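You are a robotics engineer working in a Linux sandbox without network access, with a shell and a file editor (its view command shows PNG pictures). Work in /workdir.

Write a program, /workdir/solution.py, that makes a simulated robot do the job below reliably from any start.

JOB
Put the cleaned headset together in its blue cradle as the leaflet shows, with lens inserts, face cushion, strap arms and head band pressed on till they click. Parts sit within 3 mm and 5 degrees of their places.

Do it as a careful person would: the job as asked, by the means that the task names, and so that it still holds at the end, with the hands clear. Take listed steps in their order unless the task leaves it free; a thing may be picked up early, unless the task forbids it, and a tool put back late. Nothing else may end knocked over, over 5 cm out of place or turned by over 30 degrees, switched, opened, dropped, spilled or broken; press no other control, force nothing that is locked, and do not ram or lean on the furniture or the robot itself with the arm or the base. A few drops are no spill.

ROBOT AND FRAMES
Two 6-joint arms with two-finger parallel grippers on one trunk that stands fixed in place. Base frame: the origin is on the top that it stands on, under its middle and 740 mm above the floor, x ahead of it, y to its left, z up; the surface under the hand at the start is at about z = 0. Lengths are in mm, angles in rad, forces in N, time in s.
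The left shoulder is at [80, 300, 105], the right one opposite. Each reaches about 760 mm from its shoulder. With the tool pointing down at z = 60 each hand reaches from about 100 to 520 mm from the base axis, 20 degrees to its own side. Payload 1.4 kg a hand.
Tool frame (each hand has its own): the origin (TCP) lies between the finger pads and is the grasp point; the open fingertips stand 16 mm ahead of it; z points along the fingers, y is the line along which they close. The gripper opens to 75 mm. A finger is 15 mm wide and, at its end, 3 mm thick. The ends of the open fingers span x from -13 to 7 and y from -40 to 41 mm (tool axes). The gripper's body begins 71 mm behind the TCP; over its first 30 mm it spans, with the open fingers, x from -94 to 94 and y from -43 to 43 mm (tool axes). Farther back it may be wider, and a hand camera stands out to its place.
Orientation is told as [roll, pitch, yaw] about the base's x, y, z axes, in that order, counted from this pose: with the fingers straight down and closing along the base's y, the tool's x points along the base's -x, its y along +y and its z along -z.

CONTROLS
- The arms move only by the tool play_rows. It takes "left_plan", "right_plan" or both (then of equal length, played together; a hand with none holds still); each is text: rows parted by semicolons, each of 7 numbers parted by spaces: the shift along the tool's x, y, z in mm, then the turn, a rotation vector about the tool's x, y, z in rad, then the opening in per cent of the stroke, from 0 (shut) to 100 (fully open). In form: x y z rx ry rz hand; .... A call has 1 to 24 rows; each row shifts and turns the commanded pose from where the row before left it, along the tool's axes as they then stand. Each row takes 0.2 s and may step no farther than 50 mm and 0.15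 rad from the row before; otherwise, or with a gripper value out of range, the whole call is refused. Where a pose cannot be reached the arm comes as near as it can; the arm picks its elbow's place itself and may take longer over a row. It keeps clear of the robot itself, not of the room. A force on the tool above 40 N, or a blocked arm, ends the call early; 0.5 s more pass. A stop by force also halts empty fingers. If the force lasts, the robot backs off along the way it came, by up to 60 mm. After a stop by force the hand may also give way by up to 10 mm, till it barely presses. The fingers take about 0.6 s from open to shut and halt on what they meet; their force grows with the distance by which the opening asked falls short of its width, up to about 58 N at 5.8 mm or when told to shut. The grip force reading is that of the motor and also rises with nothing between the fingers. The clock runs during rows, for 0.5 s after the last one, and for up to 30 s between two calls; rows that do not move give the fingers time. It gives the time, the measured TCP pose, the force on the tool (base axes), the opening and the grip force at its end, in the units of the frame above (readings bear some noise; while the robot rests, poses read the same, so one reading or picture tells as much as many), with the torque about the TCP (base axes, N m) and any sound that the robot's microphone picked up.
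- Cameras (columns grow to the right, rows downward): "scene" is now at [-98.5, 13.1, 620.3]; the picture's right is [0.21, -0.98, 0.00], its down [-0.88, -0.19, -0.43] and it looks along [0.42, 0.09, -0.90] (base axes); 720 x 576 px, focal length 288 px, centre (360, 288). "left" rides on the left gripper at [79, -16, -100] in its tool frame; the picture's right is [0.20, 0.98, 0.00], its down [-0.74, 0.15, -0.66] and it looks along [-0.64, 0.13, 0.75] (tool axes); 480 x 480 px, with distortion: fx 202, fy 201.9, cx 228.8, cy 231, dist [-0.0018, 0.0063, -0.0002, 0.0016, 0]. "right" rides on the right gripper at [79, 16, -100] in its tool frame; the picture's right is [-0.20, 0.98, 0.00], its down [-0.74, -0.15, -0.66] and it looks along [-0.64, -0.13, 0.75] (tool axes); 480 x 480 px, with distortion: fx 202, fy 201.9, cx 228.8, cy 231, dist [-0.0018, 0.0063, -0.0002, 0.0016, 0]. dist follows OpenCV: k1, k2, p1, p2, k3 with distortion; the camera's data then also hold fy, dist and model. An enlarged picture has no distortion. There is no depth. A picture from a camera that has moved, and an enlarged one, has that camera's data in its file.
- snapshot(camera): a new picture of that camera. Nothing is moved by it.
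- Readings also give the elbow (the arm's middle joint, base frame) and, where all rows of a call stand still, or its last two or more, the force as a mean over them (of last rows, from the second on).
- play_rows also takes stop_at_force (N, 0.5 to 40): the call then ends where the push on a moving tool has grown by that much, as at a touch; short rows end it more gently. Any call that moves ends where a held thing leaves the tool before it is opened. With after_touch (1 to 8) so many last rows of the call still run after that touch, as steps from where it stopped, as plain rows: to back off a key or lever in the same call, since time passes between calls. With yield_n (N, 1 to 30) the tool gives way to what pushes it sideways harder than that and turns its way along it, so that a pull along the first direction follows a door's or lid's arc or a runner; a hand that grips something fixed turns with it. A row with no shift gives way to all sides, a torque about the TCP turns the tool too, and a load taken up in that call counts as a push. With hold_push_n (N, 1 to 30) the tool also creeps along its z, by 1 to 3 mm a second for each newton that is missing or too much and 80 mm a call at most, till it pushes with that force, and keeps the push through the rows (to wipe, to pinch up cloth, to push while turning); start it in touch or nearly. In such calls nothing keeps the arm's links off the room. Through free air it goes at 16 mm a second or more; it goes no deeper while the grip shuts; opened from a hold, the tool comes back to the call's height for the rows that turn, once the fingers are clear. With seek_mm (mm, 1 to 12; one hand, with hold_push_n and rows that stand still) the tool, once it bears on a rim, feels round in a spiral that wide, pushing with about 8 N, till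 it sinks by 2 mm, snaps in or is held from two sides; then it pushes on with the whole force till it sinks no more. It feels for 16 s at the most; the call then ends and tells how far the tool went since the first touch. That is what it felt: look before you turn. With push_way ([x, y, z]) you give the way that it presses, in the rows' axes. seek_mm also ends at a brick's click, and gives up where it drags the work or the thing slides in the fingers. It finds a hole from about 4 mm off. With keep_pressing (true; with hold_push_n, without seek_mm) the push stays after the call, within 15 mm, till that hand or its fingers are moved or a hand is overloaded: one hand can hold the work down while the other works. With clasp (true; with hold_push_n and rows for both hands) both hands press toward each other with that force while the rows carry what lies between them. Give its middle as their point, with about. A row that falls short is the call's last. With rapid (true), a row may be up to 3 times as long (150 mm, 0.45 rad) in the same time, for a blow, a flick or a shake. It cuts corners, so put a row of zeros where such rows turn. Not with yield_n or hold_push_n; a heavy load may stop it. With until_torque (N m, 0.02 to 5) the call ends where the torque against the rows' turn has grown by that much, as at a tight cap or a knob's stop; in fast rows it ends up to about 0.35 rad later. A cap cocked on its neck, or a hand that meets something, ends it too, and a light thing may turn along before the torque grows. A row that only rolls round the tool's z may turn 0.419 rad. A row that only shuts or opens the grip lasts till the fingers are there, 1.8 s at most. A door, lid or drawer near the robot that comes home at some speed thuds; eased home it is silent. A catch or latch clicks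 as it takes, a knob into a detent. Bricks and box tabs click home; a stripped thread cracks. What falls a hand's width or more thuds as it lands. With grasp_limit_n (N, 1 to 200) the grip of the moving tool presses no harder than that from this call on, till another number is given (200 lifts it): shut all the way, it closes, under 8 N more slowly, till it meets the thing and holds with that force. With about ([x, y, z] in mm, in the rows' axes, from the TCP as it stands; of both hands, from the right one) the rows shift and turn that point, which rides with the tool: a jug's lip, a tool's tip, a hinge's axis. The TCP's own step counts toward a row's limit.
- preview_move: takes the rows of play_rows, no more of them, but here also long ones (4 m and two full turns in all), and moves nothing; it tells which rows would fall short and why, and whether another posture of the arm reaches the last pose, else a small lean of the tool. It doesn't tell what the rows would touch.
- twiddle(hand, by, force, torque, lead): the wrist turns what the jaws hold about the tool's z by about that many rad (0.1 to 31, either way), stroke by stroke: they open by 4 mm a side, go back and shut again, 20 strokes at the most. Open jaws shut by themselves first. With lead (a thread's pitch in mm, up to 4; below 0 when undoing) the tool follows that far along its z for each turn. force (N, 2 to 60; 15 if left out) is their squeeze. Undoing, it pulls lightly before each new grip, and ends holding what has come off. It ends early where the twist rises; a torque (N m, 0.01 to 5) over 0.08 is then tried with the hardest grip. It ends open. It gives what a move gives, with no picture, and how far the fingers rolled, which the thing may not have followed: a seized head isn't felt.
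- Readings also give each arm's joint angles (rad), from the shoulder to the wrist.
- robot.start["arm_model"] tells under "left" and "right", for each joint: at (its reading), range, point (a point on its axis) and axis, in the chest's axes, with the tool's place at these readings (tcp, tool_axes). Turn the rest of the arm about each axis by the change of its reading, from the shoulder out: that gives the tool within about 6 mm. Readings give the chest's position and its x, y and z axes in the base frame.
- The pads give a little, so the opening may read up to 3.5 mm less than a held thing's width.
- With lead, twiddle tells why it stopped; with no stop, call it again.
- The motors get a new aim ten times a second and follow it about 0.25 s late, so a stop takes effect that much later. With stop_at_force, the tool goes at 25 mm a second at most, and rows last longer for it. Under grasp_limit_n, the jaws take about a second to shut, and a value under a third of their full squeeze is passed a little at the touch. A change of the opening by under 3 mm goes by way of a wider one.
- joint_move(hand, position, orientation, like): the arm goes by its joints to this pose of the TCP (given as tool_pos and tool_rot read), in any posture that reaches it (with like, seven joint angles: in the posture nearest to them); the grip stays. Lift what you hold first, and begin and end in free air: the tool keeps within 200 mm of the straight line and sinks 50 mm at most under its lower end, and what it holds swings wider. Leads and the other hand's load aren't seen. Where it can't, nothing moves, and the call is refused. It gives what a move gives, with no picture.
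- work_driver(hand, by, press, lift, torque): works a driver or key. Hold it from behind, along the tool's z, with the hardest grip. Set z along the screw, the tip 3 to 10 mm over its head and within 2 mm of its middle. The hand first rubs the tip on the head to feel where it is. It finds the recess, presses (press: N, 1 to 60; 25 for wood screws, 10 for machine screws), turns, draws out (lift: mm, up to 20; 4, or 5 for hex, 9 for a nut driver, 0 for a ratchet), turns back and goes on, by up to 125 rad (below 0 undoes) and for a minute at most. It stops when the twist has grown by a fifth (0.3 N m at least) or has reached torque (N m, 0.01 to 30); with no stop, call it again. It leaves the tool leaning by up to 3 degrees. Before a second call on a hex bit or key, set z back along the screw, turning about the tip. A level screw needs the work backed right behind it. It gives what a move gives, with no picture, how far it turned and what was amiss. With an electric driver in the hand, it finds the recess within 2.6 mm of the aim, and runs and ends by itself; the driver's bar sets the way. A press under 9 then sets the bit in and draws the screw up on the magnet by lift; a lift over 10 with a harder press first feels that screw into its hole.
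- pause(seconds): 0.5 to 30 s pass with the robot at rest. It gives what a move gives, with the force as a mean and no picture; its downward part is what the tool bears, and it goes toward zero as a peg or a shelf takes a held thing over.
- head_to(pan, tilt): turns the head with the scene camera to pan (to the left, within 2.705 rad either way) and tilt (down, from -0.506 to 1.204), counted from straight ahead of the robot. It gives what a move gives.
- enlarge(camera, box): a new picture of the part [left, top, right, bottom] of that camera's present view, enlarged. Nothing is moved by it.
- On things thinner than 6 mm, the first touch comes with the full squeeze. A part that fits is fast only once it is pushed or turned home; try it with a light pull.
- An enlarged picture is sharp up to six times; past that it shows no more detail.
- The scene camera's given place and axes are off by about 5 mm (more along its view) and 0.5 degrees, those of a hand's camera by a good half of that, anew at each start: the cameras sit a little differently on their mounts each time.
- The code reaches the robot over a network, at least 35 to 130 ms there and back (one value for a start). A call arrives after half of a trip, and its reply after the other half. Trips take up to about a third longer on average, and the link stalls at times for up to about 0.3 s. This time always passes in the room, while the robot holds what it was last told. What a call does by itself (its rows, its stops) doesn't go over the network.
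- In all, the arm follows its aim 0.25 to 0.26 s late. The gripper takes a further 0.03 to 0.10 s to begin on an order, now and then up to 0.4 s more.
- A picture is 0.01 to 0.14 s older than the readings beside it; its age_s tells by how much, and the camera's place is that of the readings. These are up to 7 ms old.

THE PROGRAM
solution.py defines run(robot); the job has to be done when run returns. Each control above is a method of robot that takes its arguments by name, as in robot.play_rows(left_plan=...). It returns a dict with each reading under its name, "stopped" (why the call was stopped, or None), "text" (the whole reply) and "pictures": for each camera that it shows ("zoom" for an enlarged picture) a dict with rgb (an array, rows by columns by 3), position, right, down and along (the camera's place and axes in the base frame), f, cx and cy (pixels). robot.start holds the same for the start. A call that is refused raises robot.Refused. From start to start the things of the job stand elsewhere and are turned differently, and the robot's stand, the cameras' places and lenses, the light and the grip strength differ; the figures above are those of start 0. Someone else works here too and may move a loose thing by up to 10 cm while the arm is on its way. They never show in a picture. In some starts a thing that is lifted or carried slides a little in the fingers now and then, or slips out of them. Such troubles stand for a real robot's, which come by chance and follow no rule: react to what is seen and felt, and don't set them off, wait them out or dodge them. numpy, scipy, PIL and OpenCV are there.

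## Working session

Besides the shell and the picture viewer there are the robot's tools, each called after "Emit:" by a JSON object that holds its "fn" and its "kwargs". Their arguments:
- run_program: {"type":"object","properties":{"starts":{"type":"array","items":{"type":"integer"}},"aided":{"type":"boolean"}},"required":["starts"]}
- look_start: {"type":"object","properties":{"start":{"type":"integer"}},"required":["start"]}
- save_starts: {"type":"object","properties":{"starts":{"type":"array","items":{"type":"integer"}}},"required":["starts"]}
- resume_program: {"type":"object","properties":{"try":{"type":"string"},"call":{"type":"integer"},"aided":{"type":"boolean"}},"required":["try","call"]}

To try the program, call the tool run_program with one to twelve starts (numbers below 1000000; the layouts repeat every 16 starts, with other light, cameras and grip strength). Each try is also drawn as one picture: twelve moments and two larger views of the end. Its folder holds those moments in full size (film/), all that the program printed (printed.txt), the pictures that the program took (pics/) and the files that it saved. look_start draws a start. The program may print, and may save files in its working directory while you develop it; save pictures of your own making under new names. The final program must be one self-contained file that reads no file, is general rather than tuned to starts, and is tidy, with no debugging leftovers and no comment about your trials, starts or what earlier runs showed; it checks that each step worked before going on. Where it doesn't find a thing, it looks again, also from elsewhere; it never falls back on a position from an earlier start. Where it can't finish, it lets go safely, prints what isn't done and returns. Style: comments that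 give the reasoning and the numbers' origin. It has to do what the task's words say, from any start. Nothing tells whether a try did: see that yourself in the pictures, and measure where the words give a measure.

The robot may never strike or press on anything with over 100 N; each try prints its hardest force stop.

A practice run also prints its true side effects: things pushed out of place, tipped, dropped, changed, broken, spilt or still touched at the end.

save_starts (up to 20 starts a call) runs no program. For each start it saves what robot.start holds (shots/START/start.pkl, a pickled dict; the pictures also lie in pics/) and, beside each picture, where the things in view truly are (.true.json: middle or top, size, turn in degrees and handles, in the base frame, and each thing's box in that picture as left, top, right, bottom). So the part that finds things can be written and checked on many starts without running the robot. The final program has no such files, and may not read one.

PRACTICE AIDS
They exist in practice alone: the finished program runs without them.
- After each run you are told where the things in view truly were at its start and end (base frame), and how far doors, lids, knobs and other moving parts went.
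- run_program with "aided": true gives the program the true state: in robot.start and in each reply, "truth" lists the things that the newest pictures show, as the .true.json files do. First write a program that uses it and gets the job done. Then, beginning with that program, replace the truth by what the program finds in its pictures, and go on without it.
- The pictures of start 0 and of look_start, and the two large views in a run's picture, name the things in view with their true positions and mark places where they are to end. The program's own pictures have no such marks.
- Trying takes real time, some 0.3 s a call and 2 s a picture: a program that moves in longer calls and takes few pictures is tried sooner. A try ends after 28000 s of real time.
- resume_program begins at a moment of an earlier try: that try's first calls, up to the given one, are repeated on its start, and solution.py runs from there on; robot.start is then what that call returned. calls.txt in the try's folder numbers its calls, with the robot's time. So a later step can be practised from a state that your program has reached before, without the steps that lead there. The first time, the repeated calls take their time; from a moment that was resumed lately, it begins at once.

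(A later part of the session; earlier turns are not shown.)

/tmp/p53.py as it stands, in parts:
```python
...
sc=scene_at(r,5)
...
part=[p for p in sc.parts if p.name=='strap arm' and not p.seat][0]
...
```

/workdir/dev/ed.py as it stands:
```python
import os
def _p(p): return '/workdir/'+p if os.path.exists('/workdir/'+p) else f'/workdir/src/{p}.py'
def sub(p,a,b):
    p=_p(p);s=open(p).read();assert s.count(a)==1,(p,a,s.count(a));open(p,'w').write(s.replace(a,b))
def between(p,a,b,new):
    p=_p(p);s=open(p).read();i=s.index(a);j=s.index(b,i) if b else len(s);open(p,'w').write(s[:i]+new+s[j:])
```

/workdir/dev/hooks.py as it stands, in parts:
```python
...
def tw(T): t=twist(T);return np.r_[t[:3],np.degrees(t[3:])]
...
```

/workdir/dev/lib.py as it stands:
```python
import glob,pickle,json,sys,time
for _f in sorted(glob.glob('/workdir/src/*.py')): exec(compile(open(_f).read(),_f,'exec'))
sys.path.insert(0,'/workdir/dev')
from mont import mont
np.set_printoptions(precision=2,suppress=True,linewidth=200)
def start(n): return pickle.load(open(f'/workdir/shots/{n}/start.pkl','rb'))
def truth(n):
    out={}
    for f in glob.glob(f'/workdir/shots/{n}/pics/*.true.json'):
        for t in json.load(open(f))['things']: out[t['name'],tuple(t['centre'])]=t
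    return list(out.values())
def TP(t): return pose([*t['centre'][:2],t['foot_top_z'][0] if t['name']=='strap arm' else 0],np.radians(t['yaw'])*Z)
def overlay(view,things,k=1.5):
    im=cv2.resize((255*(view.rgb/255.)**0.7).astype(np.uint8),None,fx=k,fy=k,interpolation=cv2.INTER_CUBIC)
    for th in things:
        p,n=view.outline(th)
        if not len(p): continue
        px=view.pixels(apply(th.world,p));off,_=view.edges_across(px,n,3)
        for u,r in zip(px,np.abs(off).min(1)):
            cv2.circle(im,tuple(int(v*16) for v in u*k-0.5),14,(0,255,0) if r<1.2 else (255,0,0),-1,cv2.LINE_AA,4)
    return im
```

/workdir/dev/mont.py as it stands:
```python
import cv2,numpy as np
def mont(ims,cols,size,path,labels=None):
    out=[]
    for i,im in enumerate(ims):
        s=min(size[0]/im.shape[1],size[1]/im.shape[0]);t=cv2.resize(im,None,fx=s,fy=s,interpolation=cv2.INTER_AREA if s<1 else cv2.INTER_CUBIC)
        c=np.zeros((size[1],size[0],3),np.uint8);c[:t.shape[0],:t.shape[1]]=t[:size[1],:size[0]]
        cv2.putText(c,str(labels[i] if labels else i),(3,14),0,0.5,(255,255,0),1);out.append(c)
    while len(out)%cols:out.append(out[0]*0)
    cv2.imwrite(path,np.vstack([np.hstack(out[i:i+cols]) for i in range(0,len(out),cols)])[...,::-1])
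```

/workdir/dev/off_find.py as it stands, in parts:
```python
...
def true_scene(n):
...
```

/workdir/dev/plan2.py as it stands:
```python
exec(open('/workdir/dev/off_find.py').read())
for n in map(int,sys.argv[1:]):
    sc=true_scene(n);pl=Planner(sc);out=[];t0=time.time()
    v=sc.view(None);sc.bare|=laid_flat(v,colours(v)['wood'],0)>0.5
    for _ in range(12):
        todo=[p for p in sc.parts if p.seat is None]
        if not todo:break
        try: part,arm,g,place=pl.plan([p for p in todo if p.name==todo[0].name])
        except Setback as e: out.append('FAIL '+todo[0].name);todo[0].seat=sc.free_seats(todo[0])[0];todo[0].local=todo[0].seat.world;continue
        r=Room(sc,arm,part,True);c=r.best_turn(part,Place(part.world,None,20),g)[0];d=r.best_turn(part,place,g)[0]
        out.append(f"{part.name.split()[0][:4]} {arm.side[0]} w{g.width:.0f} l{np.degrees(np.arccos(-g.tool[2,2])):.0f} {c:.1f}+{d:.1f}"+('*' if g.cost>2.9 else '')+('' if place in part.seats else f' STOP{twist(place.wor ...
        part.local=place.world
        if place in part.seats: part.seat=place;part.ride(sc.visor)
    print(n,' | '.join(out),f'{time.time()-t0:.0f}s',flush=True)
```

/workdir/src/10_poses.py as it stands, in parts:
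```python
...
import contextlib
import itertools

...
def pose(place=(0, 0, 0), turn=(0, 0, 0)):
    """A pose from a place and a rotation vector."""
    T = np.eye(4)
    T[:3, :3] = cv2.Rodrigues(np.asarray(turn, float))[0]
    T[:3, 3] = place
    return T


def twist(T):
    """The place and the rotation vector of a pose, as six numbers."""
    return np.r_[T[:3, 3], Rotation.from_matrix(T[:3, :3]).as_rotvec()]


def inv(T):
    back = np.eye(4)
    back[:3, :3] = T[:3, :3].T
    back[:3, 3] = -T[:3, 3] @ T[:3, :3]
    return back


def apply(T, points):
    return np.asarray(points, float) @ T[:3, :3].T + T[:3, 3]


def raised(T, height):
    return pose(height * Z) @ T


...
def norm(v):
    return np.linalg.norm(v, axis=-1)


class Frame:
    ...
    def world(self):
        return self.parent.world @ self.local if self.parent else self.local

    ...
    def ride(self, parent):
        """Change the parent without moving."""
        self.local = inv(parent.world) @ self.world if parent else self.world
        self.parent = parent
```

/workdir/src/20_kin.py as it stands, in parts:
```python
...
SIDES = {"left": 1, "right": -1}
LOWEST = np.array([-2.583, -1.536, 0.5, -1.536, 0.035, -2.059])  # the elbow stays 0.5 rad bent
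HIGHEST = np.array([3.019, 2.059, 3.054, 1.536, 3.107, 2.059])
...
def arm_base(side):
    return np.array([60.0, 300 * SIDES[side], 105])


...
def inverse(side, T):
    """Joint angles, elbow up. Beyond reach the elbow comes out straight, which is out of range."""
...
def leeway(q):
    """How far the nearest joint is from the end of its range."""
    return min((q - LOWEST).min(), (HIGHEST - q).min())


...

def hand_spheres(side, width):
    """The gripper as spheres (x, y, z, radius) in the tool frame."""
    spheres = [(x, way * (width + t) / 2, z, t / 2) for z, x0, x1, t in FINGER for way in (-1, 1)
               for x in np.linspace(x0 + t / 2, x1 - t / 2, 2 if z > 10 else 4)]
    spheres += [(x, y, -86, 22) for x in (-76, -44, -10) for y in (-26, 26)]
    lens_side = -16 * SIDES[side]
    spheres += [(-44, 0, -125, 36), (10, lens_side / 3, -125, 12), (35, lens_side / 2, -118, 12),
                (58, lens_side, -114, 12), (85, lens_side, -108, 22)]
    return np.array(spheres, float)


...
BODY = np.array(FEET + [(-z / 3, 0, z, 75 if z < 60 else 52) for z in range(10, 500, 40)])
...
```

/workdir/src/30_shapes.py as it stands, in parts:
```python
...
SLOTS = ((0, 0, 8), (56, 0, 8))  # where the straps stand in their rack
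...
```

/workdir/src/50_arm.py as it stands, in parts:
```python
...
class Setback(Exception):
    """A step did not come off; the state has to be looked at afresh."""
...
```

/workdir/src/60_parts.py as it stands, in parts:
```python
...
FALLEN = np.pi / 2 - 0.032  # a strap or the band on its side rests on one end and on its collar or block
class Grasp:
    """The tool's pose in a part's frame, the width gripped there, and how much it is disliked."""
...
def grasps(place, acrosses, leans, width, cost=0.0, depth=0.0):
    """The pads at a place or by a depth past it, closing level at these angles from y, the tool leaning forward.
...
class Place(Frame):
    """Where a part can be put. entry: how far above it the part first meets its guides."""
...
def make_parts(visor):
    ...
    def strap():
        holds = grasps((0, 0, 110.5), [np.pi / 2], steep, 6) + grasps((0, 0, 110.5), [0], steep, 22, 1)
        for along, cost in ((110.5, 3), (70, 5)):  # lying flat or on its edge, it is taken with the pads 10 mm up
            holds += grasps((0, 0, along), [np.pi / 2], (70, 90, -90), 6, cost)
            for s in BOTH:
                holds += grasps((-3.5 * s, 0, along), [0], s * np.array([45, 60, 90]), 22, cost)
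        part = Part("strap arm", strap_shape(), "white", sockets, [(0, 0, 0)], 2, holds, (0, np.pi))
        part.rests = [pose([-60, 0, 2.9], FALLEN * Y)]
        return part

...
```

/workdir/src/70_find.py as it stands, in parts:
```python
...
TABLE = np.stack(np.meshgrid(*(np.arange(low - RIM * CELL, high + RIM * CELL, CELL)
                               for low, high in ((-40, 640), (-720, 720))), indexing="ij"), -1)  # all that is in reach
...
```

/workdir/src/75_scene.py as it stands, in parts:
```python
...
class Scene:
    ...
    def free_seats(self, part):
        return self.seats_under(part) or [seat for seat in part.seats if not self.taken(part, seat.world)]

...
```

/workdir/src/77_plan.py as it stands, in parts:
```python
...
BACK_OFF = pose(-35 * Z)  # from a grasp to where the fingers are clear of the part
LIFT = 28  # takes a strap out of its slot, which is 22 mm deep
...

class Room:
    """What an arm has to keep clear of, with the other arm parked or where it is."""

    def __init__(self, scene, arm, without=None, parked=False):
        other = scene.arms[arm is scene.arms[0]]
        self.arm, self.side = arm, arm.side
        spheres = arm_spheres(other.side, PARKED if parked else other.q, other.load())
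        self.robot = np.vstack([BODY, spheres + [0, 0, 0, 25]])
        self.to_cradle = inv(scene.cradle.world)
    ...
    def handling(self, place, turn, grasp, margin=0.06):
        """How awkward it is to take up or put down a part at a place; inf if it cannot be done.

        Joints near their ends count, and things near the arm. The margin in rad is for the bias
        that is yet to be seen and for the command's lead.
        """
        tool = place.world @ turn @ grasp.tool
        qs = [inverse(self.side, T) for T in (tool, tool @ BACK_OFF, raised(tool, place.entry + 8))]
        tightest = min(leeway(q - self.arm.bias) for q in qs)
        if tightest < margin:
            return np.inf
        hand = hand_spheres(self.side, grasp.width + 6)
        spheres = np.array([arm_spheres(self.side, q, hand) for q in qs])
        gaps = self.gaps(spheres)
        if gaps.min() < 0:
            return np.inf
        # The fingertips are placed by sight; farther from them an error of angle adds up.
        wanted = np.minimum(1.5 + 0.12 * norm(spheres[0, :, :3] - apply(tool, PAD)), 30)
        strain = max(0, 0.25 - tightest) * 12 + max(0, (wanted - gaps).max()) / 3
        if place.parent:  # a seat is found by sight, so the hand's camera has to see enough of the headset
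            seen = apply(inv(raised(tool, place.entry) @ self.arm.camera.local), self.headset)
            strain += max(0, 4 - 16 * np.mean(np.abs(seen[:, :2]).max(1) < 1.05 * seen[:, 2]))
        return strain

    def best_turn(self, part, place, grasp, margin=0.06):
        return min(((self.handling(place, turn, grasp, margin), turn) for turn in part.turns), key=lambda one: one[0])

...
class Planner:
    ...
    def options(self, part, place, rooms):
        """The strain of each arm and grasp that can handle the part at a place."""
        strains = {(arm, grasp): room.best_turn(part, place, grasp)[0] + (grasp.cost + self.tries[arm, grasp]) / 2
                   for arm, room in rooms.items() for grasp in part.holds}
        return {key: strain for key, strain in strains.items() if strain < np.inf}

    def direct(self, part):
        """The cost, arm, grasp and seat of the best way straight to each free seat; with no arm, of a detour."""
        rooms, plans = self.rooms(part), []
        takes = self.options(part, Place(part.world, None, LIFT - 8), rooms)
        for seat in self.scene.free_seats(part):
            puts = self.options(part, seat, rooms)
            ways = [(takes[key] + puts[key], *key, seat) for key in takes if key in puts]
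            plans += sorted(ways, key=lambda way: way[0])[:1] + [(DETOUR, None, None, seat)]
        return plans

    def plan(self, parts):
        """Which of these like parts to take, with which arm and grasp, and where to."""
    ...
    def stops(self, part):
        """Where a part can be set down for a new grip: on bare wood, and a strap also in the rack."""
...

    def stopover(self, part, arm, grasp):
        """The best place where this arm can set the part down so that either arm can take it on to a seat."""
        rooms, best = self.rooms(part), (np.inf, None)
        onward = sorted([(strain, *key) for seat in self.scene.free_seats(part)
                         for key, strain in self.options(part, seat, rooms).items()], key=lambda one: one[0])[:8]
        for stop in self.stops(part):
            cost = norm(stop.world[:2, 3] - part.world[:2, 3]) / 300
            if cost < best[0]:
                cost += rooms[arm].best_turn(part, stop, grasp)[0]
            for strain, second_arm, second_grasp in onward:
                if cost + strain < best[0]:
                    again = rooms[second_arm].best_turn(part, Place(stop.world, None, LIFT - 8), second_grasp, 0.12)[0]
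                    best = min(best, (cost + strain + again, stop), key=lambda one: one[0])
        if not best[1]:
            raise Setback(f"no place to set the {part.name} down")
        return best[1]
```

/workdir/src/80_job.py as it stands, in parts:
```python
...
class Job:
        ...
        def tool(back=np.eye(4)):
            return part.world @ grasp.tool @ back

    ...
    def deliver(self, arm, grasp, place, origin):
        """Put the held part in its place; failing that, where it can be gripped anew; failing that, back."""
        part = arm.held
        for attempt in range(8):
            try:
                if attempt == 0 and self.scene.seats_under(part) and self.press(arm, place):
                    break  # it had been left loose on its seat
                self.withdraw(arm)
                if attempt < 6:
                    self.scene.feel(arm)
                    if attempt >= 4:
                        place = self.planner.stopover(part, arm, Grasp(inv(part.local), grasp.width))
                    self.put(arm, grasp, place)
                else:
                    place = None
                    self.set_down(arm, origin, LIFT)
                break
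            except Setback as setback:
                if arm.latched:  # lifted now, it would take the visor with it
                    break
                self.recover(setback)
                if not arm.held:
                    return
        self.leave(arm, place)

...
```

View /workdir/runs/027_start53/film.png

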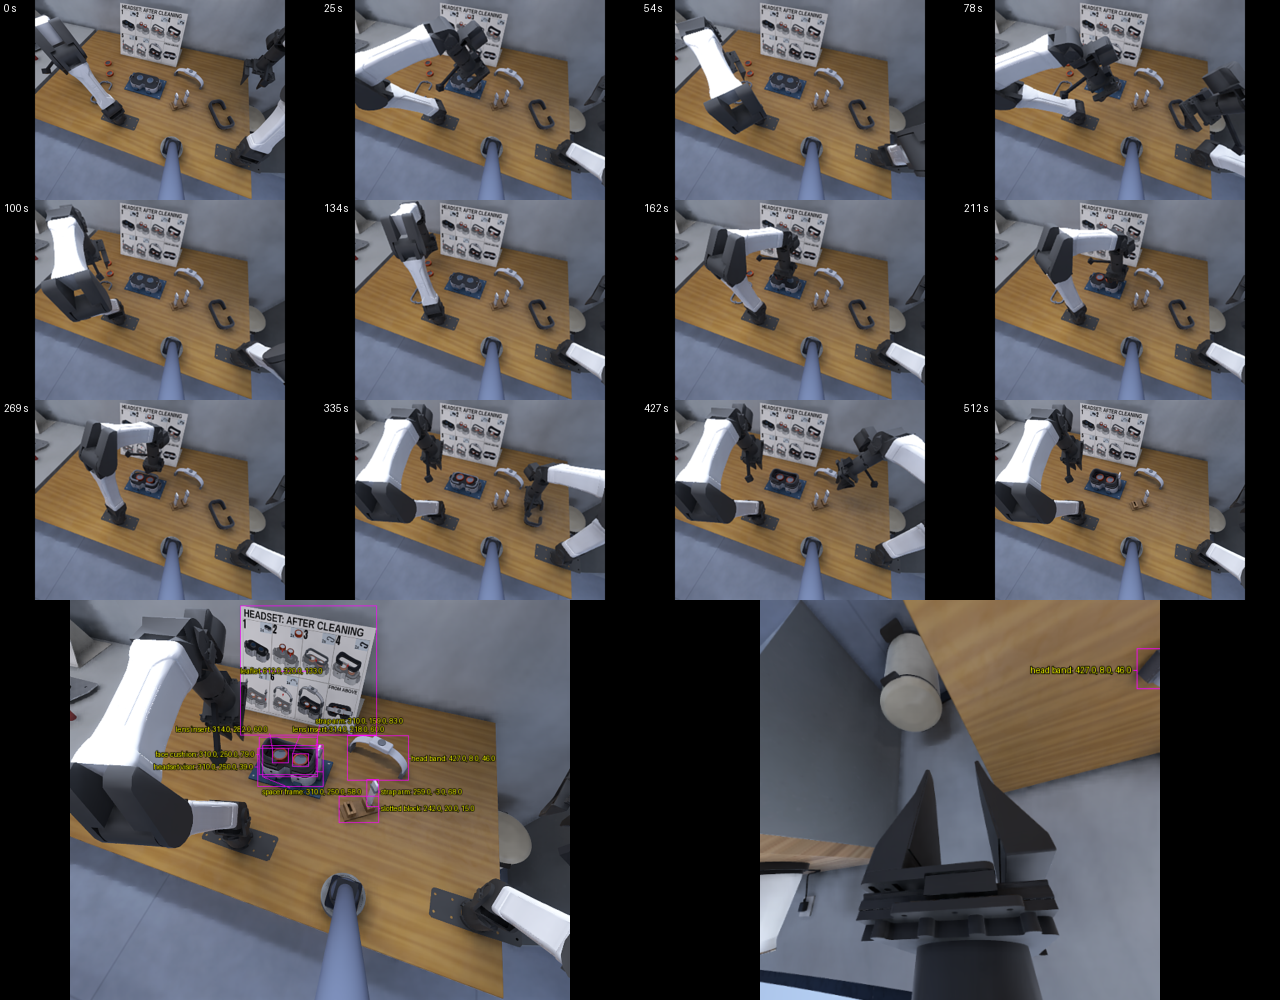

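```bash
cd /workdir && for d in runs/*_start21 runs/*_start5 runs/*_start25 runs/*_start41; do [ -f $d/log.txt ] && echo $d && grep "^== strap\|^== head" $d/log.txt | cut -c1-130; done 2>/dev/null | head -50; diff /tmp/src_bak5/77_plan.py src/77_plan.py; cat dev/off_find.py | head -50
```

```text
runs/015_start21
== strap arm [218.8  49.  125.8] left w 6 lean 20 seat [302.5 349.1  23.2 -89.6] t 403.9 real 345
== strap arm [253.3   2.6 126.1] right w 22 lean 44 seat [303.8 166.   22.8 -89.6] t 472.8 real 404
== head band [ 421.2   15.9 -107. ] left w 61.8 lean 36 seat [302.7 257.5 121.7 -89.7] t 529.8 real 446
runs/018_start21
== strap arm [218.5  48.9 -54.2] left w 6 lean 10 seat [302.9 348.3  22.9 -89.9] t 328.7 real 365
== strap arm [252.7   2.8 -53.9] left w 22 lean 28 seat [303.2 165.6  22.9 -89.8] t 396.3 real 427
== head band [ 421.1   15.9 -107.1] left w 61.8 lean 36 seat [302.6 256.9 121.5 -89.8] t 452.1 real 489
runs/023_start21
== strap arm [217.6  48.9 -54.2] left w 6 lean 9 seat [302.4 348.8  23.2 -89.6] t 361.6 real 583
== strap arm [250.4   3.4 -54. ] left w 22 lean 27 seat [304.  166.   22.9 -89.4] t 431.6 real 676
== head band [ 421.1   15.9 -107.1] left w 61.8 lean 36 seat [302.9 257.2 121.6 -89.4] t 492.9 real 755
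runs/024_start5
== strap arm [258.3   0.7 -55. ] left w 22 lean 18 STOP [313.9 162.3  25.  -90.5] t 398.5 real 570
== strap arm [206.1  12.4 -51.8] right w 22 lean 28 seat [313.9 162.3  23.  -90.5] t 441.2 real 723
== strap arm [226.   43.3 -54.6] left w 6 lean 18 seat [315.3 345.5  23.3 -90.3] t 550.7 real 861
== head band [ 431.7   12.  -107.3] left w 61.8 lean 36 seat [314.5 253.8 121.6 -90.5] t 702.4 real 1128
== head band [451.5 -13.7 -82.6] left w 61.8 lean 28 STOP [415.   0.   0. 120.] t 738.4 real 1173
== head band [421.9   3.6 119.8] left w 61.8 lean 44 seat [314.5 253.8 121.6 -90.5] t 798.2 real 1232
runs/025_start5
runs/026_start5
== strap arm [229.7  45.9 -54.5] right w 22 lean 44 seat [314.8 162.2  23.  -90. ] t 123.7 real 134
== strap arm [261.8   0.9 -55.3] left w 22 lean 28 seat [314.7 162.2  22.9 -90. ] t 285.3 real 640
== strap arm [303.3 105.6 103.9] left w 6 lean 93 seat [314.8 345.2  23.1 -90. ] t 321.2 real 814
== strap arm [288.  102.8  84.3] left w 6 lean 153 seat [314.8 162.3  22.8 -90. ] t 639.3 real 1574
== strap arm [321.9  21.5  22.5] left w 22 lean 178 STOP [195.  105.    2.9  70.1] t 754.8 real 1763
== strap arm [199.1 104.5  70.7] left w 22 lean 148 STOP [195.  105.    2.9  70.1] t 819.1 real 1842
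== strap arm [151.9  56.   70.5] left w 22 lean 178 STOP [110.   58.    2.9  47.3] t 838.6 real 1964
== strap arm [111.   58.7  47.4] left w 22 lean 178 STOP [110.   58.    2.9  47.3] t 916.4 real 2010
== strap arm [109.5  56.9  47.1] left w 22 lean 148 STOP [110.   58.    2.9  47.3] t 963.4 real 2048
== strap arm [107.1  53.9  47.5] left w 22 lean 133 STOP [195.  105.    2.9  70.1] t 1008.4 real 2087
runs/016_start25
== strap arm [265.5  40.5 -93.9] left w 6 lean 20 seat [316.6 347.   22.9 -90.1] t 605.9 real 613
== strap arm [269.3  94.4 -93.4] left w 6 lean 20 seat [316.3 164.   22.9 -90.2] t 678.1 real 677
== head band [ 203.2 -152.9 -114.8] left w 61.8 lean 28 seat [316.4 255.5 121.5 -90.1] t 744.9 real 733
runs/018_start25
runs/023_start25
== strap arm [263.8  40.4 -93.8] left w 6 lean 19 seat [316.7 346.7  22.9 -90. ] t 435.7 real 674
== strap arm [266.9  95.  -92.7] left w 6 lean 19 seat [317.1 163.7  22.9 -90. ] t 501.9 real 771
== head band [ 203.1 -152.7 -114.8] left w 61.8 lean 36 seat [316.6 255.1 121.6 -89.9] t 566.6 real 857
runs/023_start41
== strap arm [267.3  33.3 -93.6] left w 6 lean 20 seat [318.9 339.6  23.1 -90. ] t 420.9 real 633
== strap arm [270.9  87.5 -93. ] left w 6 lean 19 seat [319.2 156.6  23.  -90. ] t 489.7 real 720
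== head band [ 205.8 -159.8 -114.8] left w 61.8 lean 36 seat [318.9 247.9 121.7 -89.9] t 554.3 real 802
122c122
<         """For each free seat, the cost, arm and grasp of the best way to take the part straight there."""
---
>         """The cost, arm, grasp and seat of the best way straight to each free seat; with no arm, of a detour."""
127,128c127,128
<             plans.append(min([(takes[key] + puts[key], *key, seat) for key in takes if key in puts]
<                              + [(DETOUR, None, None, seat)], key=lambda plan: plan[0]))
---
>             ways = [(takes[key] + puts[key], *key, seat) for key in takes if key in puts]
>             plans += sorted(ways, key=lambda way: way[0])[:1] + [(DETOUR, None, None, seat)]
133c133
<         plans = []
---
>         plans, stuck = [], []
135,138c135,138
<             for cost, arm, grasp, seat in self.direct(part):
<                 before, part.local = part.local, seat.world
<                 # Other things being equal, the harder one goes first, while there is more room.
<                 cost += 1.01 * sum(self.direct(other)[0][0] for other in parts if other is not part)
---
>             before, ways, later = part.local, self.direct(part), {}
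>             for seat in self.scene.free_seats(part):
>                 part.local = seat.world
>                 later[seat] = sum(min(way[0] for way in self.direct(other)) for other in parts if other is not part)
140,148c140,151
<                 plans.append((cost, part, arm, grasp, seat))
<         _, part, arm, grasp, seat = min(plans, key=lambda plan: plan[0])
<         if arm:
<             return part, arm, grasp, seat
<         takes = self.options(part, Place(part.world, None, LIFT - 8), self.rooms(part))
<         for arm, grasp in sorted(takes, key=takes.get)[:6]:
<             with contextlib.suppress(Setback):
<                 return part, arm, grasp, self.stopover(part, arm, grasp)
<         raise Setback(f"the {part.name} cannot be brought to its place")
---
>             # Other things being equal, the harder one goes first, while there is more room.
>             plans += [(cost + 1.01 * later[seat], part, arm, grasp, seat) for cost, arm, grasp, seat in ways]
>         for _, part, arm, grasp, seat in sorted(plans, key=lambda plan: plan[0]):
>             if arm:
>                 return part, arm, grasp, seat
>             if part not in stuck and not self.scene.seats_under(part):
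>                 stuck.append(part)
>                 takes = self.options(part, Place(part.world, None, LIFT - 8), self.rooms(part))
>                 for arm, grasp in sorted(takes, key=takes.get)[:6]:
>                     with contextlib.suppress(Setback):
>                         return part, arm, grasp, self.stopover(part, arm, grasp)
>         raise Setback(f"the {parts[0].name} cannot be brought to its place")
151c154
<         """Where a part can be set down for a new grip: on bare wood, and a strap also on its perches."""
---
>         """Where a part can be set down for a new grip: on bare wood, and a strap also in the rack."""
156c159
<         room, places = Room(scene, scene.arms[0], part, True), scene.perches(part) if part.name == "strap arm" else []
---
>         room, places = Room(scene, scene.arms[0], part, True), scene.free_slots(part)
exec(open('/workdir/dev/lib.py').read())
class Fake:
    def __init__(s,n): s.start=start(n)
    def enlarge(s,camera,box):
        p=dict(s.start['pictures'][camera]);H,W=p['rgb'].shape[:2];k=W/(box[2]-box[0])
        p['rgb']=cv2.warpAffine(p['rgb'],np.array([[k,0,(0.5-box[0])*k-0.5],[0,k,(0.5-box[1])*k-0.5]]),(W,H),flags=cv2.INTER_CUBIC)
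        p['f']*=k;p['cx']=(p['cx']-box[0])*k;p['cy']=(p['cy']-box[1])*k
        return dict(pictures=dict(zoom=p))
def true_scene(n):
    sc=Scene(Fake(n));T=truth(n);by=lambda nm:[t for t in T if t['name']==nm]
    sc.cradle.local=TP(by('headset visor')[0]) if by('headset visor') else pose([365,-130,0],-np.pi/4*Z)
    sc.leaflet.local=TP(by('leaflet')[0])@pose([0,-96,0]) if by('leaflet') else sc.cradle.local@pose(190*Y);used={}
    for p in sc.parts:
        l=by(p.name);k=used.get(p.name,0);used[p.name]=k+1;p.local=TP(l[min(k,len(l)-1)])
        if k>=len(l): p.local=pose([400,500,0])
    st=sc.parts[4:6];d=st[1].local[:3,3]-st[0].local[:3,3];sc.rack.local=pose(st[0].local[:3,3]*[1,1,0],np.arctan2(d[1],d[0])*Z)
    sc.known=[sc.cradle,sc.visor,sc.leaflet,sc.rack]+sc.parts
    return sc
```

```bash
cd /workdir && cat > /tmp/lay.py <<'EOF'
exec(open('/workdir/dev/lib.py').read())
for n in range(16):
    T=truth(n);d={}
    for t in T: d.setdefault(t['name'],[]).append((round(t['centre'][0]),round(t['centre'][1]),round(t['yaw'])))
    print(n,' '.join(f"{k.split()[-1][:3]}{v}".replace(' ','').replace('[','').replace(']','') for k,v in sorted(d.items()) if k not in('strap arm','leaflet')))
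EOF
python3 /tmp/lay.py
```

```text
0 cus(417,-82,-87) ban(452,-280,147) vis(310,150,-90) ins(431,120,28),(443,390,-99) blo(179,-8,-74) fra(132,483,-82)
1 cus(363,-153,176) ban(365,-351,-16) vis(310,50,-90) ins(162,84,-31),(453,78,-104) blo(226,-133,-96) fra(411,316,29)
2 cus(392,-130,-90) ban(93,147,34) vis(310,150,-90) ins(227,297,149),(386,397,97) blo(287,-92,-93) fra(416,542,115)
3 cus(453,-195,-81) ban(262,-351,-162) vis(310,-50,-90) ins(138,7,-5),(241,143,-136) blo(191,-202,-76) fra(401,264,-5)
4 cus(405,-128,-75) ban(396,-264,-6) vis(310,100,-90) ins(438,115,38),(242,304,-98) blo(231,-92,-116) fra(418,375,-84)
5 cus(253,-205,30) ban(427,8,73) vis(310,250,-90) ins(321,507,125),(400,566,72) blo(242,20,-54) fra(180,483,4)
6 cus(442,-71,-75) ban(366,-213,-8) vis(310,100,-90) ins(167,162,108),(185,249,33) blo(198,-69,-103) fra(353,350,-121)
7 cus(486,-528,145) ban(328,-382,3) ins(514,-219,-65),(222,-292,136) fra(225,148,32)
8 cus(406,-221,137) ban(241,-363,169) vis(310,100,-90) ins(403,473,-132),(200,163,-116) blo(184,15,-96) fra(306,321,156)
9 cus(409,-99,-26) ban(197,-158,65) vis(310,250,-90) ins(163,150,31) blo(261,63,-94) fra(290,551,-135)
10 cus(435,-170,-88) ban(369,-350,153) vis(310,50,-90) ins(460,118,-82),(191,185,174) blo(328,-188,-64) fra(410,300,-101)
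11 cus(346,-175,-94) ban(392,-333,165) vis(310,50,-90) ins(231,259,98) blo(231,-186,-90) fra(428,327,-74)
12 cus(427,-444,38) ban(150,-178,-99) vis(310,-50,-90) ins(240,331,105),(132,31,114) blo(394,-257,-88) fra(387,264,-134)
13 cus(368,-222,20) ban(409,-74,-3) vis(260,150,-90) ins(361,98,171),(62,114,-69) blo(251,-77,-101) fra(234,500,104)
14 cus(321,-192,-90) ban(425,-379,48) vis(310,50,-90) ins(110,123,-60),(421,222,-96) blo(167,-154,-79) fra(223,343,-126)
15 cus(415,-129,-171) ban(298,-386,1) vis(310,50,-90) ins(135,111,-122),(255,258,90) blo(243,-184,-93) fra(419,344,-43)
```

```bash
cd /workdir && cat >> /tmp/p53.py <<'EOF'
print()
arm=sc.arms[0]
for place in (pose([223.8,42.2,8],np.radians(-55.1)*Z),part.world):
  for z in (110.5,95):
    for lean in (0,5,10,20):
      g=grasps((0,0,z),[np.pi/2],[lean],6)[0]
      for turn in part.turns:
        t=place@turn@g.tool
        qs=[inverse(arm.side,T)-arm.bias for T in (t,t@BACK_OFF,raised(t,28))]
        print(z,lean,[('%.2f'%leeway(q),int(np.argmin(np.minimum(q-LOWEST,HIGHEST-q)))) for q in qs],end=' | ')
      print()
EOF
python3 /tmp/p53.py | tail -17
```

```text
110.5 0 [('0.19', 3), ('0.05', 3), ('0.08', 3)] | 110.5 0 [('0.19', 3), ('0.05', 3), ('0.08', 3)] | 
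110.5 5 [('0.19', 3), ('0.05', 3), ('0.07', 3)] | 110.5 5 [('0.19', 3), ('0.05', 3), ('0.08', 3)] | 
110.5 10 [('0.18', 3), ('0.03', 3), ('0.06', 3)] | 110.5 10 [('0.19', 3), ('0.05', 3), ('0.08', 3)] | 
110.5 20 [('0.14', 3), ('-0.01', 3), ('0.03', 3)] | 110.5 20 [('0.17', 3), ('0.02', 3), ('0.06', 3)] | 
95 0 [('0.26', 3), ('0.12', 3), ('0.14', 3)] | 95 0 [('0.25', 3), ('0.11', 3), ('0.14', 3)] | 
95 5 [('0.25', 3), ('0.11', 3), ('0.14', 3)] | 95 5 [('0.26', 3), ('0.12', 3), ('0.14', 3)] | 
95 10 [('0.24', 3), ('0.10', 3), ('0.13', 3)] | 95 10 [('0.25', 3), ('0.11', 3), ('0.14', 3)] | 
95 20 [('0.20', 3), ('0.05', 3), ('0.09', 3)] | 95 20 [('0.23', 3), ('0.09', 3), ('0.12', 3)] | 
110.5 0 [('0.09', 3), ('-0.07', 3), ('-0.03', 3)] | 110.5 0 [('0.09', 3), ('-0.07', 3), ('-0.03', 3)] | 
110.5 5 [('0.09', 3), ('-0.07', 3), ('-0.03', 3)] | 110.5 5 [('0.08', 3), ('-0.07', 3), ('-0.04', 3)] | 
110.5 10 [('0.08', 3), ('-0.07', 3), ('-0.04', 3)] | 110.5 10 [('0.07', 3), ('-0.08', 3), ('-0.05', 3)] | 
110.5 20 [('0.06', 3), ('-0.10', 3), ('-0.06', 3)] | 110.5 20 [('0.04', 3), ('-0.12', 3), ('-0.08', 3)] | 
95 0 [('0.15', 3), ('0.00', 3), ('0.04', 3)] | 95 0 [('0.15', 3), ('0.00', 3), ('0.03', 3)] | 
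95 5 [('0.15', 3), ('0.00', 3), ('0.03', 3)] | 95 5 [('0.14', 3), ('-0.00', 3), ('0.03', 3)] | 
95 10 [('0.14', 3), ('-0.00', 3), ('0.03', 3)] | 95 10 [('0.14', 3), ('-0.01', 3), ('0.02', 3)] | 
95 20 [('0.12', 3), ('-0.03', 3), ('0.01', 3)] | 95 20 [('0.11', 3), ('-0.05', 3), ('-0.01', 3)] | 
```

```bash
cd /workdir
cat > dev/plan3.py <<'EOF'
# planner on made-up layouts: plan3.py first last [straps]
exec(open('/workdir/dev/off_find.py').read())
def made_up(seed):
    rng=np.random.default_rng(seed);n=int(rng.choice([5,9,5,9,0,2,13,7,3,12,4,8,1,10,6,14]));sc=true_scene(n)
    things=[sc.rack]+[p for p in sc.parts if p.name!='strap arm'];straps=sc.parts[4:6]
    def pts(t): return apply(t.world,t.cloud[::7])[:,:2]
    for t in things*2:
        before=t.local
        for _ in range(60):
            yaw=rng.uniform(-.7,.7)-np.pi/2+(n==7)*np.pi/4 if t is sc.rack else rng.uniform(0,6.3)
            t.local=pose([*(before[:2,3]+rng.uniform(-70,70,2)),0],yaw*Z)
            p=pts(t);m=p.mean(0)
            others=np.vstack([pts(o) for o in things+[sc.cradle] if o is not t]+[apply(sc.leaflet.world,[[x,0,0] for x in range(-210,211,10)])[:,:2]])
            reach=min(norm(m-arm_base(s)[:2]) for s in SIDES)
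            if cKDTree(others).query(p)[0].min()>(40 if t is sc.rack else 28) and (norm(p[:,None]-BODY[:12+1,:2])-BODY[:12+1,3]).min()>0 and 160<reach<470 and m[0]>60: break
        else: t.local=before
    for s,slot in zip(straps,SLOTS): s.local=sc.rack.world@pose(slot)
    for a in sc.arms: a.bias=rng.normal(0,.02,6)
    sc.bare|=(TABLE[...,0]>0)&(TABLE[...,0]<560)&(TABLE[...,1]>sc.cradle.world[1,3]-520)&(TABLE[...,1]<sc.cradle.world[1,3]+450)
    return n,sc
def play(sc,skip):
    pl=Planner(sc);out=[]
    for p in sc.parts[:4] if skip else []:
        p.seat=sc.free_seats(p)[0];p.local=p.seat.world;p.ride(sc.visor)
    for _ in range(14):
        todo=[p for p in sc.parts if p.seat is None]
        if not todo:break
        try: part,arm,g,place=pl.plan([p for p in todo if p.name==todo[0].name])
        except Setback as e: out.append('FAIL '+todo[0].name.split()[-1]);todo[0].seat=sc.free_seats(todo[0])[0];todo[0].local=todo[0].seat.world;todo[0].ride(sc.visor);continue
        r=Room(sc,arm,part,True);c=r.best_turn(part,Place(part.world,None,20),g)[0];d=r.best_turn(part,place,g)[0]
        if c+d>2 or place not in part.seats or g.cost>1.9: out.append(f"{part.name.split()[0][:4]} {arm.side[0]} w{g.width:.0f} l{np.degrees(np.arccos(-g.tool[2,2])):.0f} {c:.1f}+{d:.1f}"+('' if place in part.seats else f' STOP{twist(place.world)[[0,1,2]].round()}'))
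        part.local=place.world
        if place in part.seats: part.seat=place;part.ride(sc.visor)
    else: out.append('FAIL endless')
    return out
if __name__=='__main__':
  seeds=range(int(sys.argv[1]),int(sys.argv[2])) if ',' not in sys.argv[1] else map(int,sys.argv[1].strip(',').split(','))
  for seed in seeds:
    n,sc=made_up(seed);t0=time.time();rack=twist(sc.rack.world@pose(28*X))
    print(seed,f'L{n} rack {rack[0]:.0f},{rack[1]:.0f},{np.degrees(rack[5]):.0f}:',' | '.join(play(sc,'straps' in sys.argv)),f'{time.time()-t0:.0f}s',flush=True)
EOF
export OMP_NUM_THREADS=1 OPENBLAS_NUM_THREADS=1; (timeout 560 python3 dev/plan3.py 0 40 > /tmp/pa.txt 2>&1 &) ; timeout 560 python3 dev/plan3.py 40 80 > /tmp/pb.txt 2>&1; sleep 5; cat /tmp/pa.txt /tmp/pb.txt | wc -l; grep -h "FAIL\|Error" /tmp/pa.txt /tmp/pb.txt | cut -c1-220
```

```text
63
6 L7 rack 516,-382,-16: stra r w22 l36 0.0+0.8 | FAIL arm | head r w62 l36 0.0+0.0 34s
30 L9 rack 270,34,-53: face r w13 l0 0.4+0.2 STOP[ 415. -110.    0.] | stra r w6 l60 0.0+0.7 | FAIL arm | head l w62 l44 1.9+0.0 28s
49 L5 rack 187,-28,-62: stra r w22 l44 0.0+0.0 | FAIL arm | head l w62 l36 0.0+0.0 28s
62 L7 rack 507,-392,-12: stra r w22 l36 0.0+0.5 | FAIL arm | head r w62 l36 0.0+0.0 28s
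```

```bash
cd /workdir && cat /tmp/pa.txt /tmp/pb.txt | grep -v FAIL | grep "stra\|[0-9][0-9]\.[0-9]\| [4-9]\.[0-9]\|+[4-9]\." | cut -c1-200 | head -30; cat > /tmp/e2.py <<'EOF'
exec(open('/workdir/dev/ed.py').read())
sub('60_parts','''        for along, cost in ((110.5, 3)''','''        # By the collar it is held less well, but 15 mm lower, which eases the wrist.
        holds += grasps((0, 0, 95), [np.pi / 2], steep[:3], 11.8, 2) + grasps((0, 0, 95), [0], steep[:3], 27.8, 3)
        for along, cost in ((110.5, 3)''')
sub('60_parts','part.rests = [pose([-60, 0, 2.9], FALLEN * Y)]','part.rests = [pose([-60, 0, 2.9], FALLEN * Y), pose([0, 60, 11], FALLEN * X)]  # flat, and on its edge')
sub('77_plan','''        tightest = min(leeway(q - self.arm.bias) for q in qs)
        if tightest < margin:
            return np.inf''','''        leeways = [leeway(q - self.arm.bias) for q in qs]
        if leeways[0] < margin or min(leeways) < margin - 0.04:
            return np.inf''')
sub('77_plan','max(0, 0.25 - tightest) * 12','max(0, 0.25 - min(leeways)) * 12')
sub('77_plan','''that is yet to be seen and for the command's lead.''','''that is yet to be seen and for the command's lead. On the way in and out it may be less.''')
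EOF
python3 /tmp/e2.py; export OMP_NUM_THREADS=1 OPENBLAS_NUM_THREADS=1; (python3 dev/plan3.py 6,30 x straps &  python3 dev/plan3.py 49,62 x straps; wait; python3 dev/plan2.py 5) 2>&1 | cut -c1-260
```

```text
0 L10 rack 217,-178,-63: stra l w22 l44 0.0+0.0 19s
1 L7 rack 520,-335,-25: face r w13 l0 0.2+0.8 | stra r w22 l36 0.0+0.6 | head r w62 l36 0.0+0.0 13s
4 L8 rack 115,-31,-93: face r w13 l15 0.3+0.3 STOP[ 415. -275.    0.] | stra l w22 l28 0.0+0.0 19s
5 L4 rack 269,-156,-55: stra l w22 l28 0.0+1.1 16s
8 L8 rack 115,7,-70: stra l w22 l20 0.0+2.2 | stra l w22 l28 0.0+0.0 | head r w34 l0 0.4+0.0 STOP[ 250. -275.    0.] 19s
10 L1 rack 203,-158,-93: spac l w8 l0 0.1+0.1 STOP[305. 275.   0.] | face r w13 l0 0.2+0.2 STOP[ 415. -220.    0.] | stra l w22 l28 0.1+0.0 22s
11 L5 rack 172,5,-108: face r w13 l30 0.3+2.4 | head r w34 l60 1.8+4.3 13s
13 L6 rack 156,-42,-90: stra l w22 l28 0.0+0.0 17s
15 L6 rack 168,-66,-61: stra l w6 l20 2.0+0.0 16s
18 L6 rack 117,-107,-87: stra l w22 l28 0.0+0.0 16s
21 L0 rack 138,-78,-127: face r w13 l0 0.2+0.2 STOP[ 305. -110.    0.] | stra l w22 l28 0.0+0.0 15s
22 L1 rack 172,-116,-83: spac l w8 l0 2.3+1.4 | stra l w22 l28 0.0+0.2 17s
24 L13 rack 257,-148,-87: face r w13 l30 2.5+0.0 | stra l w6 l44 1.7+0.6 15s
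40 L3 rack 152,-144,-110: face r w13 l0 0.2+0.2 STOP[ 415. -330.    0.] | stra r w22 l28 0.0+0.0 19s
42 L9 rack 268,34,-79: face r w13 l0 0.2+0.2 STOP[ 360. -110.    0.] | head r w34 l60 0.9+4.0 17s
43 L3 rack 102,-114,-104: spac l w8 l0 0.1+0.1 STOP[360. 275.   0.] | stra r w22 l28 0.0+0.0 | stra l w22 l28 0.0+0.0 21s
44 L4 rack 287,-196,-62: face r w13 l0 0.2+0.2 STOP[ 415. -165.    0.] | stra l w22 l36 0.0+1.2 17s
46 L3 rack 168,-155,-89: stra l w22 l28 0.0+0.0 19s
48 L5 rack 170,-8,-65: face r w13 l0 0.2+0.2 STOP[ 250. -165.    0.] | stra l w6 l10 2.3+1.2 | stra r w22 l44 0.0+0.0 | head l w62 l36 0.0+0.0 15s
50 L1 rack 148,-127,-92: spac l w8 l0 0.1+0.1 STOP[415. 330.   0.] | stra l w22 l28 0.0+0.1 | stra l w22 l28 0.0+0.0 22s
52 L14 rack 93,-95,-105: spac l w8 l15 0.2+0.2 STOP[250. 385.   0.] | stra l w22 l28 0.0+0.1 | stra l w22 l28 0.0+0.0 20s
53 L1 rack 158,-36,-81: stra l w22 l28 0.0+0.2 18s
54 L0 rack 121,-53,-117: stra l w6 l10 1.5+1.3 | stra l w22 l28 0.0+0.0 14s
55 L14 rack 163,-54,-71: stra l w22 l28 0.0+0.0 18s
56 L2 rack 238,-67,-116: spac l w8 l0 1.7+1.5 | face r w13 l0 0.2+0.2 STOP[ 415. -165.    0.] | head r w34 l44 5.9+0.8 15s
58 L3 rack 159,-173,-84: stra l w22 l36 0.0+0.0 16s
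60 L5 rack 142,32,-116: face l w13 l0 0.2+0.2 | head r w34 l60 0.0+4.0 12s
64 L3 rack 124,-141,-76: face r w13 l0 0.2+0.2 STOP[ 415. -275.    0.] | stra l w22 l28 0.0+0.0 16s
66 L14 rack 192,-156,-95: face r w13 l0 0.2+0.2 STOP[ 360. -220.    0.] | stra l w22 l36 0.0+0.1 15s
69 L5 rack 259,16,-63: face l w13 l30 0.3+1.2 | stra l w22 l28 0.0+0.4 | head l w62 l44 0.0+0.1 13s
49 L5 rack 187,-28,-62: stra l w6 l20 2.5+0.0 | stra r w22 l44 0.0+0.0 | head l w62 l36 0.0+0.0 4s
62 L7 rack 507,-392,-12: stra r w28 l10 2.0+2.7 | stra r w22 l36 0.0+0.7 | head r w62 l36 0.0+0.0 3s
6 L7 rack 516,-382,-16: stra r w22 l36 0.0+0.8 | FAIL arm | head r w62 l36 0.0+0.0 30s
30 L9 rack 270,34,-53: stra l w6 l10 2.6+1.3 | stra l w22 l28 0.0+0.8 | head l w62 l44 1.9+0.0 4s
5 lens l w46 l0 0.1+0.1 | lens l w46 l0 0.1+0.0 | spac l w8 l0 0.1+0.1 | face l w13 l15 2.7+0.8 | stra l w6 l20 2.5+0.0 | stra l w22 l28 0.0+0.7 | head l w62 l36 0.0+0.0* 12s
```

```bash
cd /workdir && cat > /tmp/p6.py <<'EOF'
import sys;__name__='x'
exec(open('/workdir/dev/plan3.py').read())
n,sc=made_up(int(sys.argv[1]));pl=Planner(sc)
for p in sc.parts[:4]: p.seat=sc.free_seats(p)[0];p.local=p.seat.world;p.ride(sc.visor)
def nm(k): return f"{k[0].side[0]}{k[1].width:.0f}z{k[1].tool[2,3]:.0f}l{np.degrees(np.arccos(-k[1].tool[2,2])):.0f}"
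for part in sc.parts[4:6]:
    rooms=pl.rooms(part);takes=pl.options(part,Place(part.world,None,LIFT-8),rooms)
    print('takes',tw(part.world) if 0 else part.world[:2,3],' '.join(f'{nm(k)}:{v:.1f}' for k,v in takes.items()))
for seat in sc.free_seats(part):
    puts=pl.options(part,seat,rooms);print('puts',seat.world[:2,3],' '.join(f'{nm(k)}:{v:.1f}' for k,v in puts.items()))
print(len(pl.stops(part)),sc.cradle.world[:2,3])
EOF
python3 /tmp/p6.py 6; grep -h "^== strap" runs/027_start55/log.txt | cut -c1-120
```

```text
takes [ 489.1  -374.33] r22z118l20:0.8 r22z118l28:1.0 r22z117l36:1.1 r22z117l44:1.2 r22z116l52:1.4 r22z115l60:1.5 r28z103l10:4.4 r28z103l20:1.8 r22z117l45:2.2 r22z115l60:2.5 r22z110l90:5.5 r22z76l45:3.2 r22z74l60:3.5
takes [ 543.   -389.55] r22z118l28:1.0 r22z117l36:1.1 r22z117l44:1.2 r22z116l52:1.4 r22z115l60:1.5 r28z103l20:3.9 r22z117l45:2.2 r22z115l60:2.5 r22z110l90:5.5 r22z76l45:5.4 r22z74l60:6.2
puts [300.3 -65.3] l22z118l20:1.4 l22z118l28:1.0 l22z117l36:1.1 l22z117l44:1.2 l22z116l52:1.4 l22z115l60:1.5 l28z103l20:1.8 l22z117l45:2.2 l22z115l60:2.5 l22z110l90:3.0 l22z76l45:3.2 l22z74l60:3.5 r6z119l10:1.9 r6z118l20:0.3 r6z118l28:0.5 r6z117l36:0.6 r6z117l44:0.7 r6z116l52:0.9 r6z115l60:1.0 r12z103l10:2.1 r12z103l20:1.3 r6z113l70:2.7
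puts [ 429.7 -194.7] l22z116l52:4.0 l22z115l60:7.9 l22z115l60:9.5 r6z118l20:0.6 r6z118l28:0.5 r6z117l36:0.6 r6z117l44:0.7 r6z116l52:0.9 r6z115l60:1.8 r22z118l20:3.3 r22z118l28:2.3 r22z117l36:1.9 r22z117l44:3.0 r22z116l52:4.0 r22z115l60:8.2 r12z103l10:3.4 r12z103l20:1.3 r28z103l20:3.4 r6z113l70:5.3 r6z110l90:6.5 r22z117l45:2.2 r22z115l60:6.2 r22z117l45:3.8 r22z115l60:9.7 r6z73l70:4.9
929 [ 365. -130.]
== strap arm [ 538.3 -337.3  -42.4] right w 6 lean 43 seat [ 271.3 -108.1   23.2  -45. ] t 351.7 real 466
== strap arm [ 497.8 -301.2  -42.3] right w 6 lean 35 seat [ 400.7 -237.4   23.3  -45.2] t 440.6 real 558
```

```bash
cd /workdir && cat > /tmp/e3.py <<'EOF'
exec(open('/workdir/dev/ed.py').read())
sub('77_plan','''                takes = self.options(part, Place(part.world, None, LIFT - 8), self.rooms(part))
                for arm, grasp in sorted(takes, key=takes.get)[:6]:
                    with contextlib.suppress(Setback):
                        return part, arm, grasp, self.stopover(part, arm, grasp)
''','''                with contextlib.suppress(Setback):
                    return part, *self.stopover(part, self.options(part, lying(part.world), self.rooms(part)))
''')
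sub('77_plan','takes = self.options(part, Place(part.world, None, LIFT - 8), rooms)','takes = self.options(part, lying(part.world), rooms)')
sub('80_job','Place(part.world, None, LIFT - 8)','lying(part.world)')
sub('77_plan','''class Room:''','''def lying(T):
    """The place of a part that is to be taken up: it has to go straight up by LIFT."""
    return Place(T, None, LIFT - 8)


class Room:''')
between('77_plan','    def stopover(',None,'''    def stopover(self, part, takes):
        """With which of these arms and grasps to set the part down, and where, so that it can be taken on to a seat."""
        rooms, best = self.rooms(part), (np.inf, None)
        onward = [option for seat in self.scene.free_seats(part) for option in self.options(part, seat, rooms).items()]

        def easiest(options, place, margin, limit):
            choice = None
            for (arm, grasp), strain in sorted(options, key=lambda option: option[1]):
                if strain < limit:
                    strain += rooms[arm].best_turn(part, place, grasp, margin)[0]
                if strain < limit:
                    limit, choice = strain, (arm, grasp)
            return limit, choice

        for stop in self.stops(part):
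            way = norm(stop.world[:2, 3] - part.world[:2, 3]) / 300
            down, first = easiest(takes.items(), stop, 0.06, best[0] - way)
            if first:
                up, second = easiest(onward, lying(stop.world), 0.12, best[0] - way - down)
                if second:
                    best = (way + down + up, (*first, stop))
        if not best[1]:
            raise Setback(f"no place to set the {part.name} down")
        return best[1]


''')
sub('80_job','self.planner.stopover(part, arm, Grasp(inv(part.local), grasp.width))','self.planner.stopover(part, {(arm, Grasp(inv(part.local), grasp.width)): 0})[2]')
sub('77_plan','''        tool = place.world @ turn @ grasp.tool
        qs =''','''        tool, hand = place.world @ turn @ grasp.tool, hand_spheres(self.side, grasp.width + 6)
        if (apply(tool, hand[:, :3])[:, 2] < hand[:, 3]).any():  # the quickest test comes first: the table
            return np.inf
        qs =''')
sub('77_plan','''        hand = hand_spheres(self.side, grasp.width + 6)
        spheres''','''        spheres''')
sub('20_kin','def hand_spheres(','@functools.lru_cache\ndef hand_spheres(')
sub('10_poses','import itertools','import functools\nimport itertools')
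EOF
python3 /tmp/e3.py; python3 --version; export OMP_NUM_THREADS=1 OPENBLAS_NUM_THREADS=1; (timeout 500 python3 dev/plan3.py 0 70 straps > /tmp/pa.txt 2>&1 &  timeout 500 python3 dev/plan3.py 70 140 straps >/tmp/pb.txt 2>&1; wait);  cat /tmp/pa.txt /tmp/pb.txt | wc -l; grep -h "FAIL\|Error\|STOP\|w12\|w28" /tmp/pa.txt /tmp/pb.txt | cut -c1-220
```

```text
Python 3.13.15
140
6 L7 rack 516,-382,-16: stra r w22 l20 0.0+4.0 STOP[ 489. -374.    8.] | stra r w22 l20 0.0+4.0 STOP[ 489. -374.    8.] | stra r w22 l20 0.0+4.0 STOP[ 489. -374.    8.] | stra r w22 l20 0.0+4.0 STOP[ 489. -374.    8.] | 
8 L8 rack 115,7,-70: stra l w6 l20 2.5+0.0 | stra l w22 l28 0.0+0.0 | head r w34 l0 0.4+0.0 STOP[ 250. -275.    0.] 6s
27 L5 rack 121,-14,-52: head l w34 l20 0.0+0.0 STOP[415.   0.   0.] | head l w62 l36 0.0+0.0 7s
37 L5 rack 123,27,-63: head l w34 l44 0.0+0.0 STOP[415. -55.   0.] | head l w62 l36 0.0+0.0 8s
62 L7 rack 507,-392,-12: stra r w28 l10 2.0+2.7 | stra r w22 l36 0.0+0.7 | head r w62 l36 0.0+0.0 3s
63 L7 rack 446,-376,-40: head r w34 l0 0.0+0.0 STOP[ 250. -165.    0.] 5s
79 L9 rack 231,1,-62: stra l w12 l20 2.3+0.0 | stra r w22 l44 0.0+0.0 | head r w34 l0 0.5+0.0 STOP[ 250. -220.    0.] | head l w62 l44 0.0+0.0 6s
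95 L7 rack 500,-339,-17: stra r w22 l20 0.0+4.0 STOP[ 473. -331.    8.] | stra r w22 l20 0.0+4.0 STOP[ 473. -331.    8.] | stra r w22 l20 0.0+4.0 STOP[ 473. -331.    8.] | stra r w22 l20 0.0+4.0 STOP[ 473. -331.    8.] |
118 L13 rack 186,-95,-80: stra l w12 l20 2.5+0.0 5s
125 L7 rack 520,-387,-24: stra r w22 l20 0.0+4.0 STOP[ 495. -376.    8.] | stra r w22 l20 0.0+4.0 STOP[ 495. -376.    8.] | stra r w22 l20 0.0+4.0 STOP[ 495. -376.    8.] | stra r w22 l20 0.0+4.0 STOP[ 495. -376.    8.] 
133 L3 rack 110,-97,-62: head r w34 l0 0.0+0.0 STOP[ 250. -385.    0.] 9s
135 L7 rack 465,-352,-17: stra r w12 l20 2.2+0.0 | stra r w22 l36 0.0+1.0 | head r w62 l28 2.1+0.6 3s
139 L7 rack 523,-339,-12: stra r w28 l10 2.6+2.7 | stra r w22 l36 0.0+0.7 | head r w62 l36 0.0+0.0 3s
```

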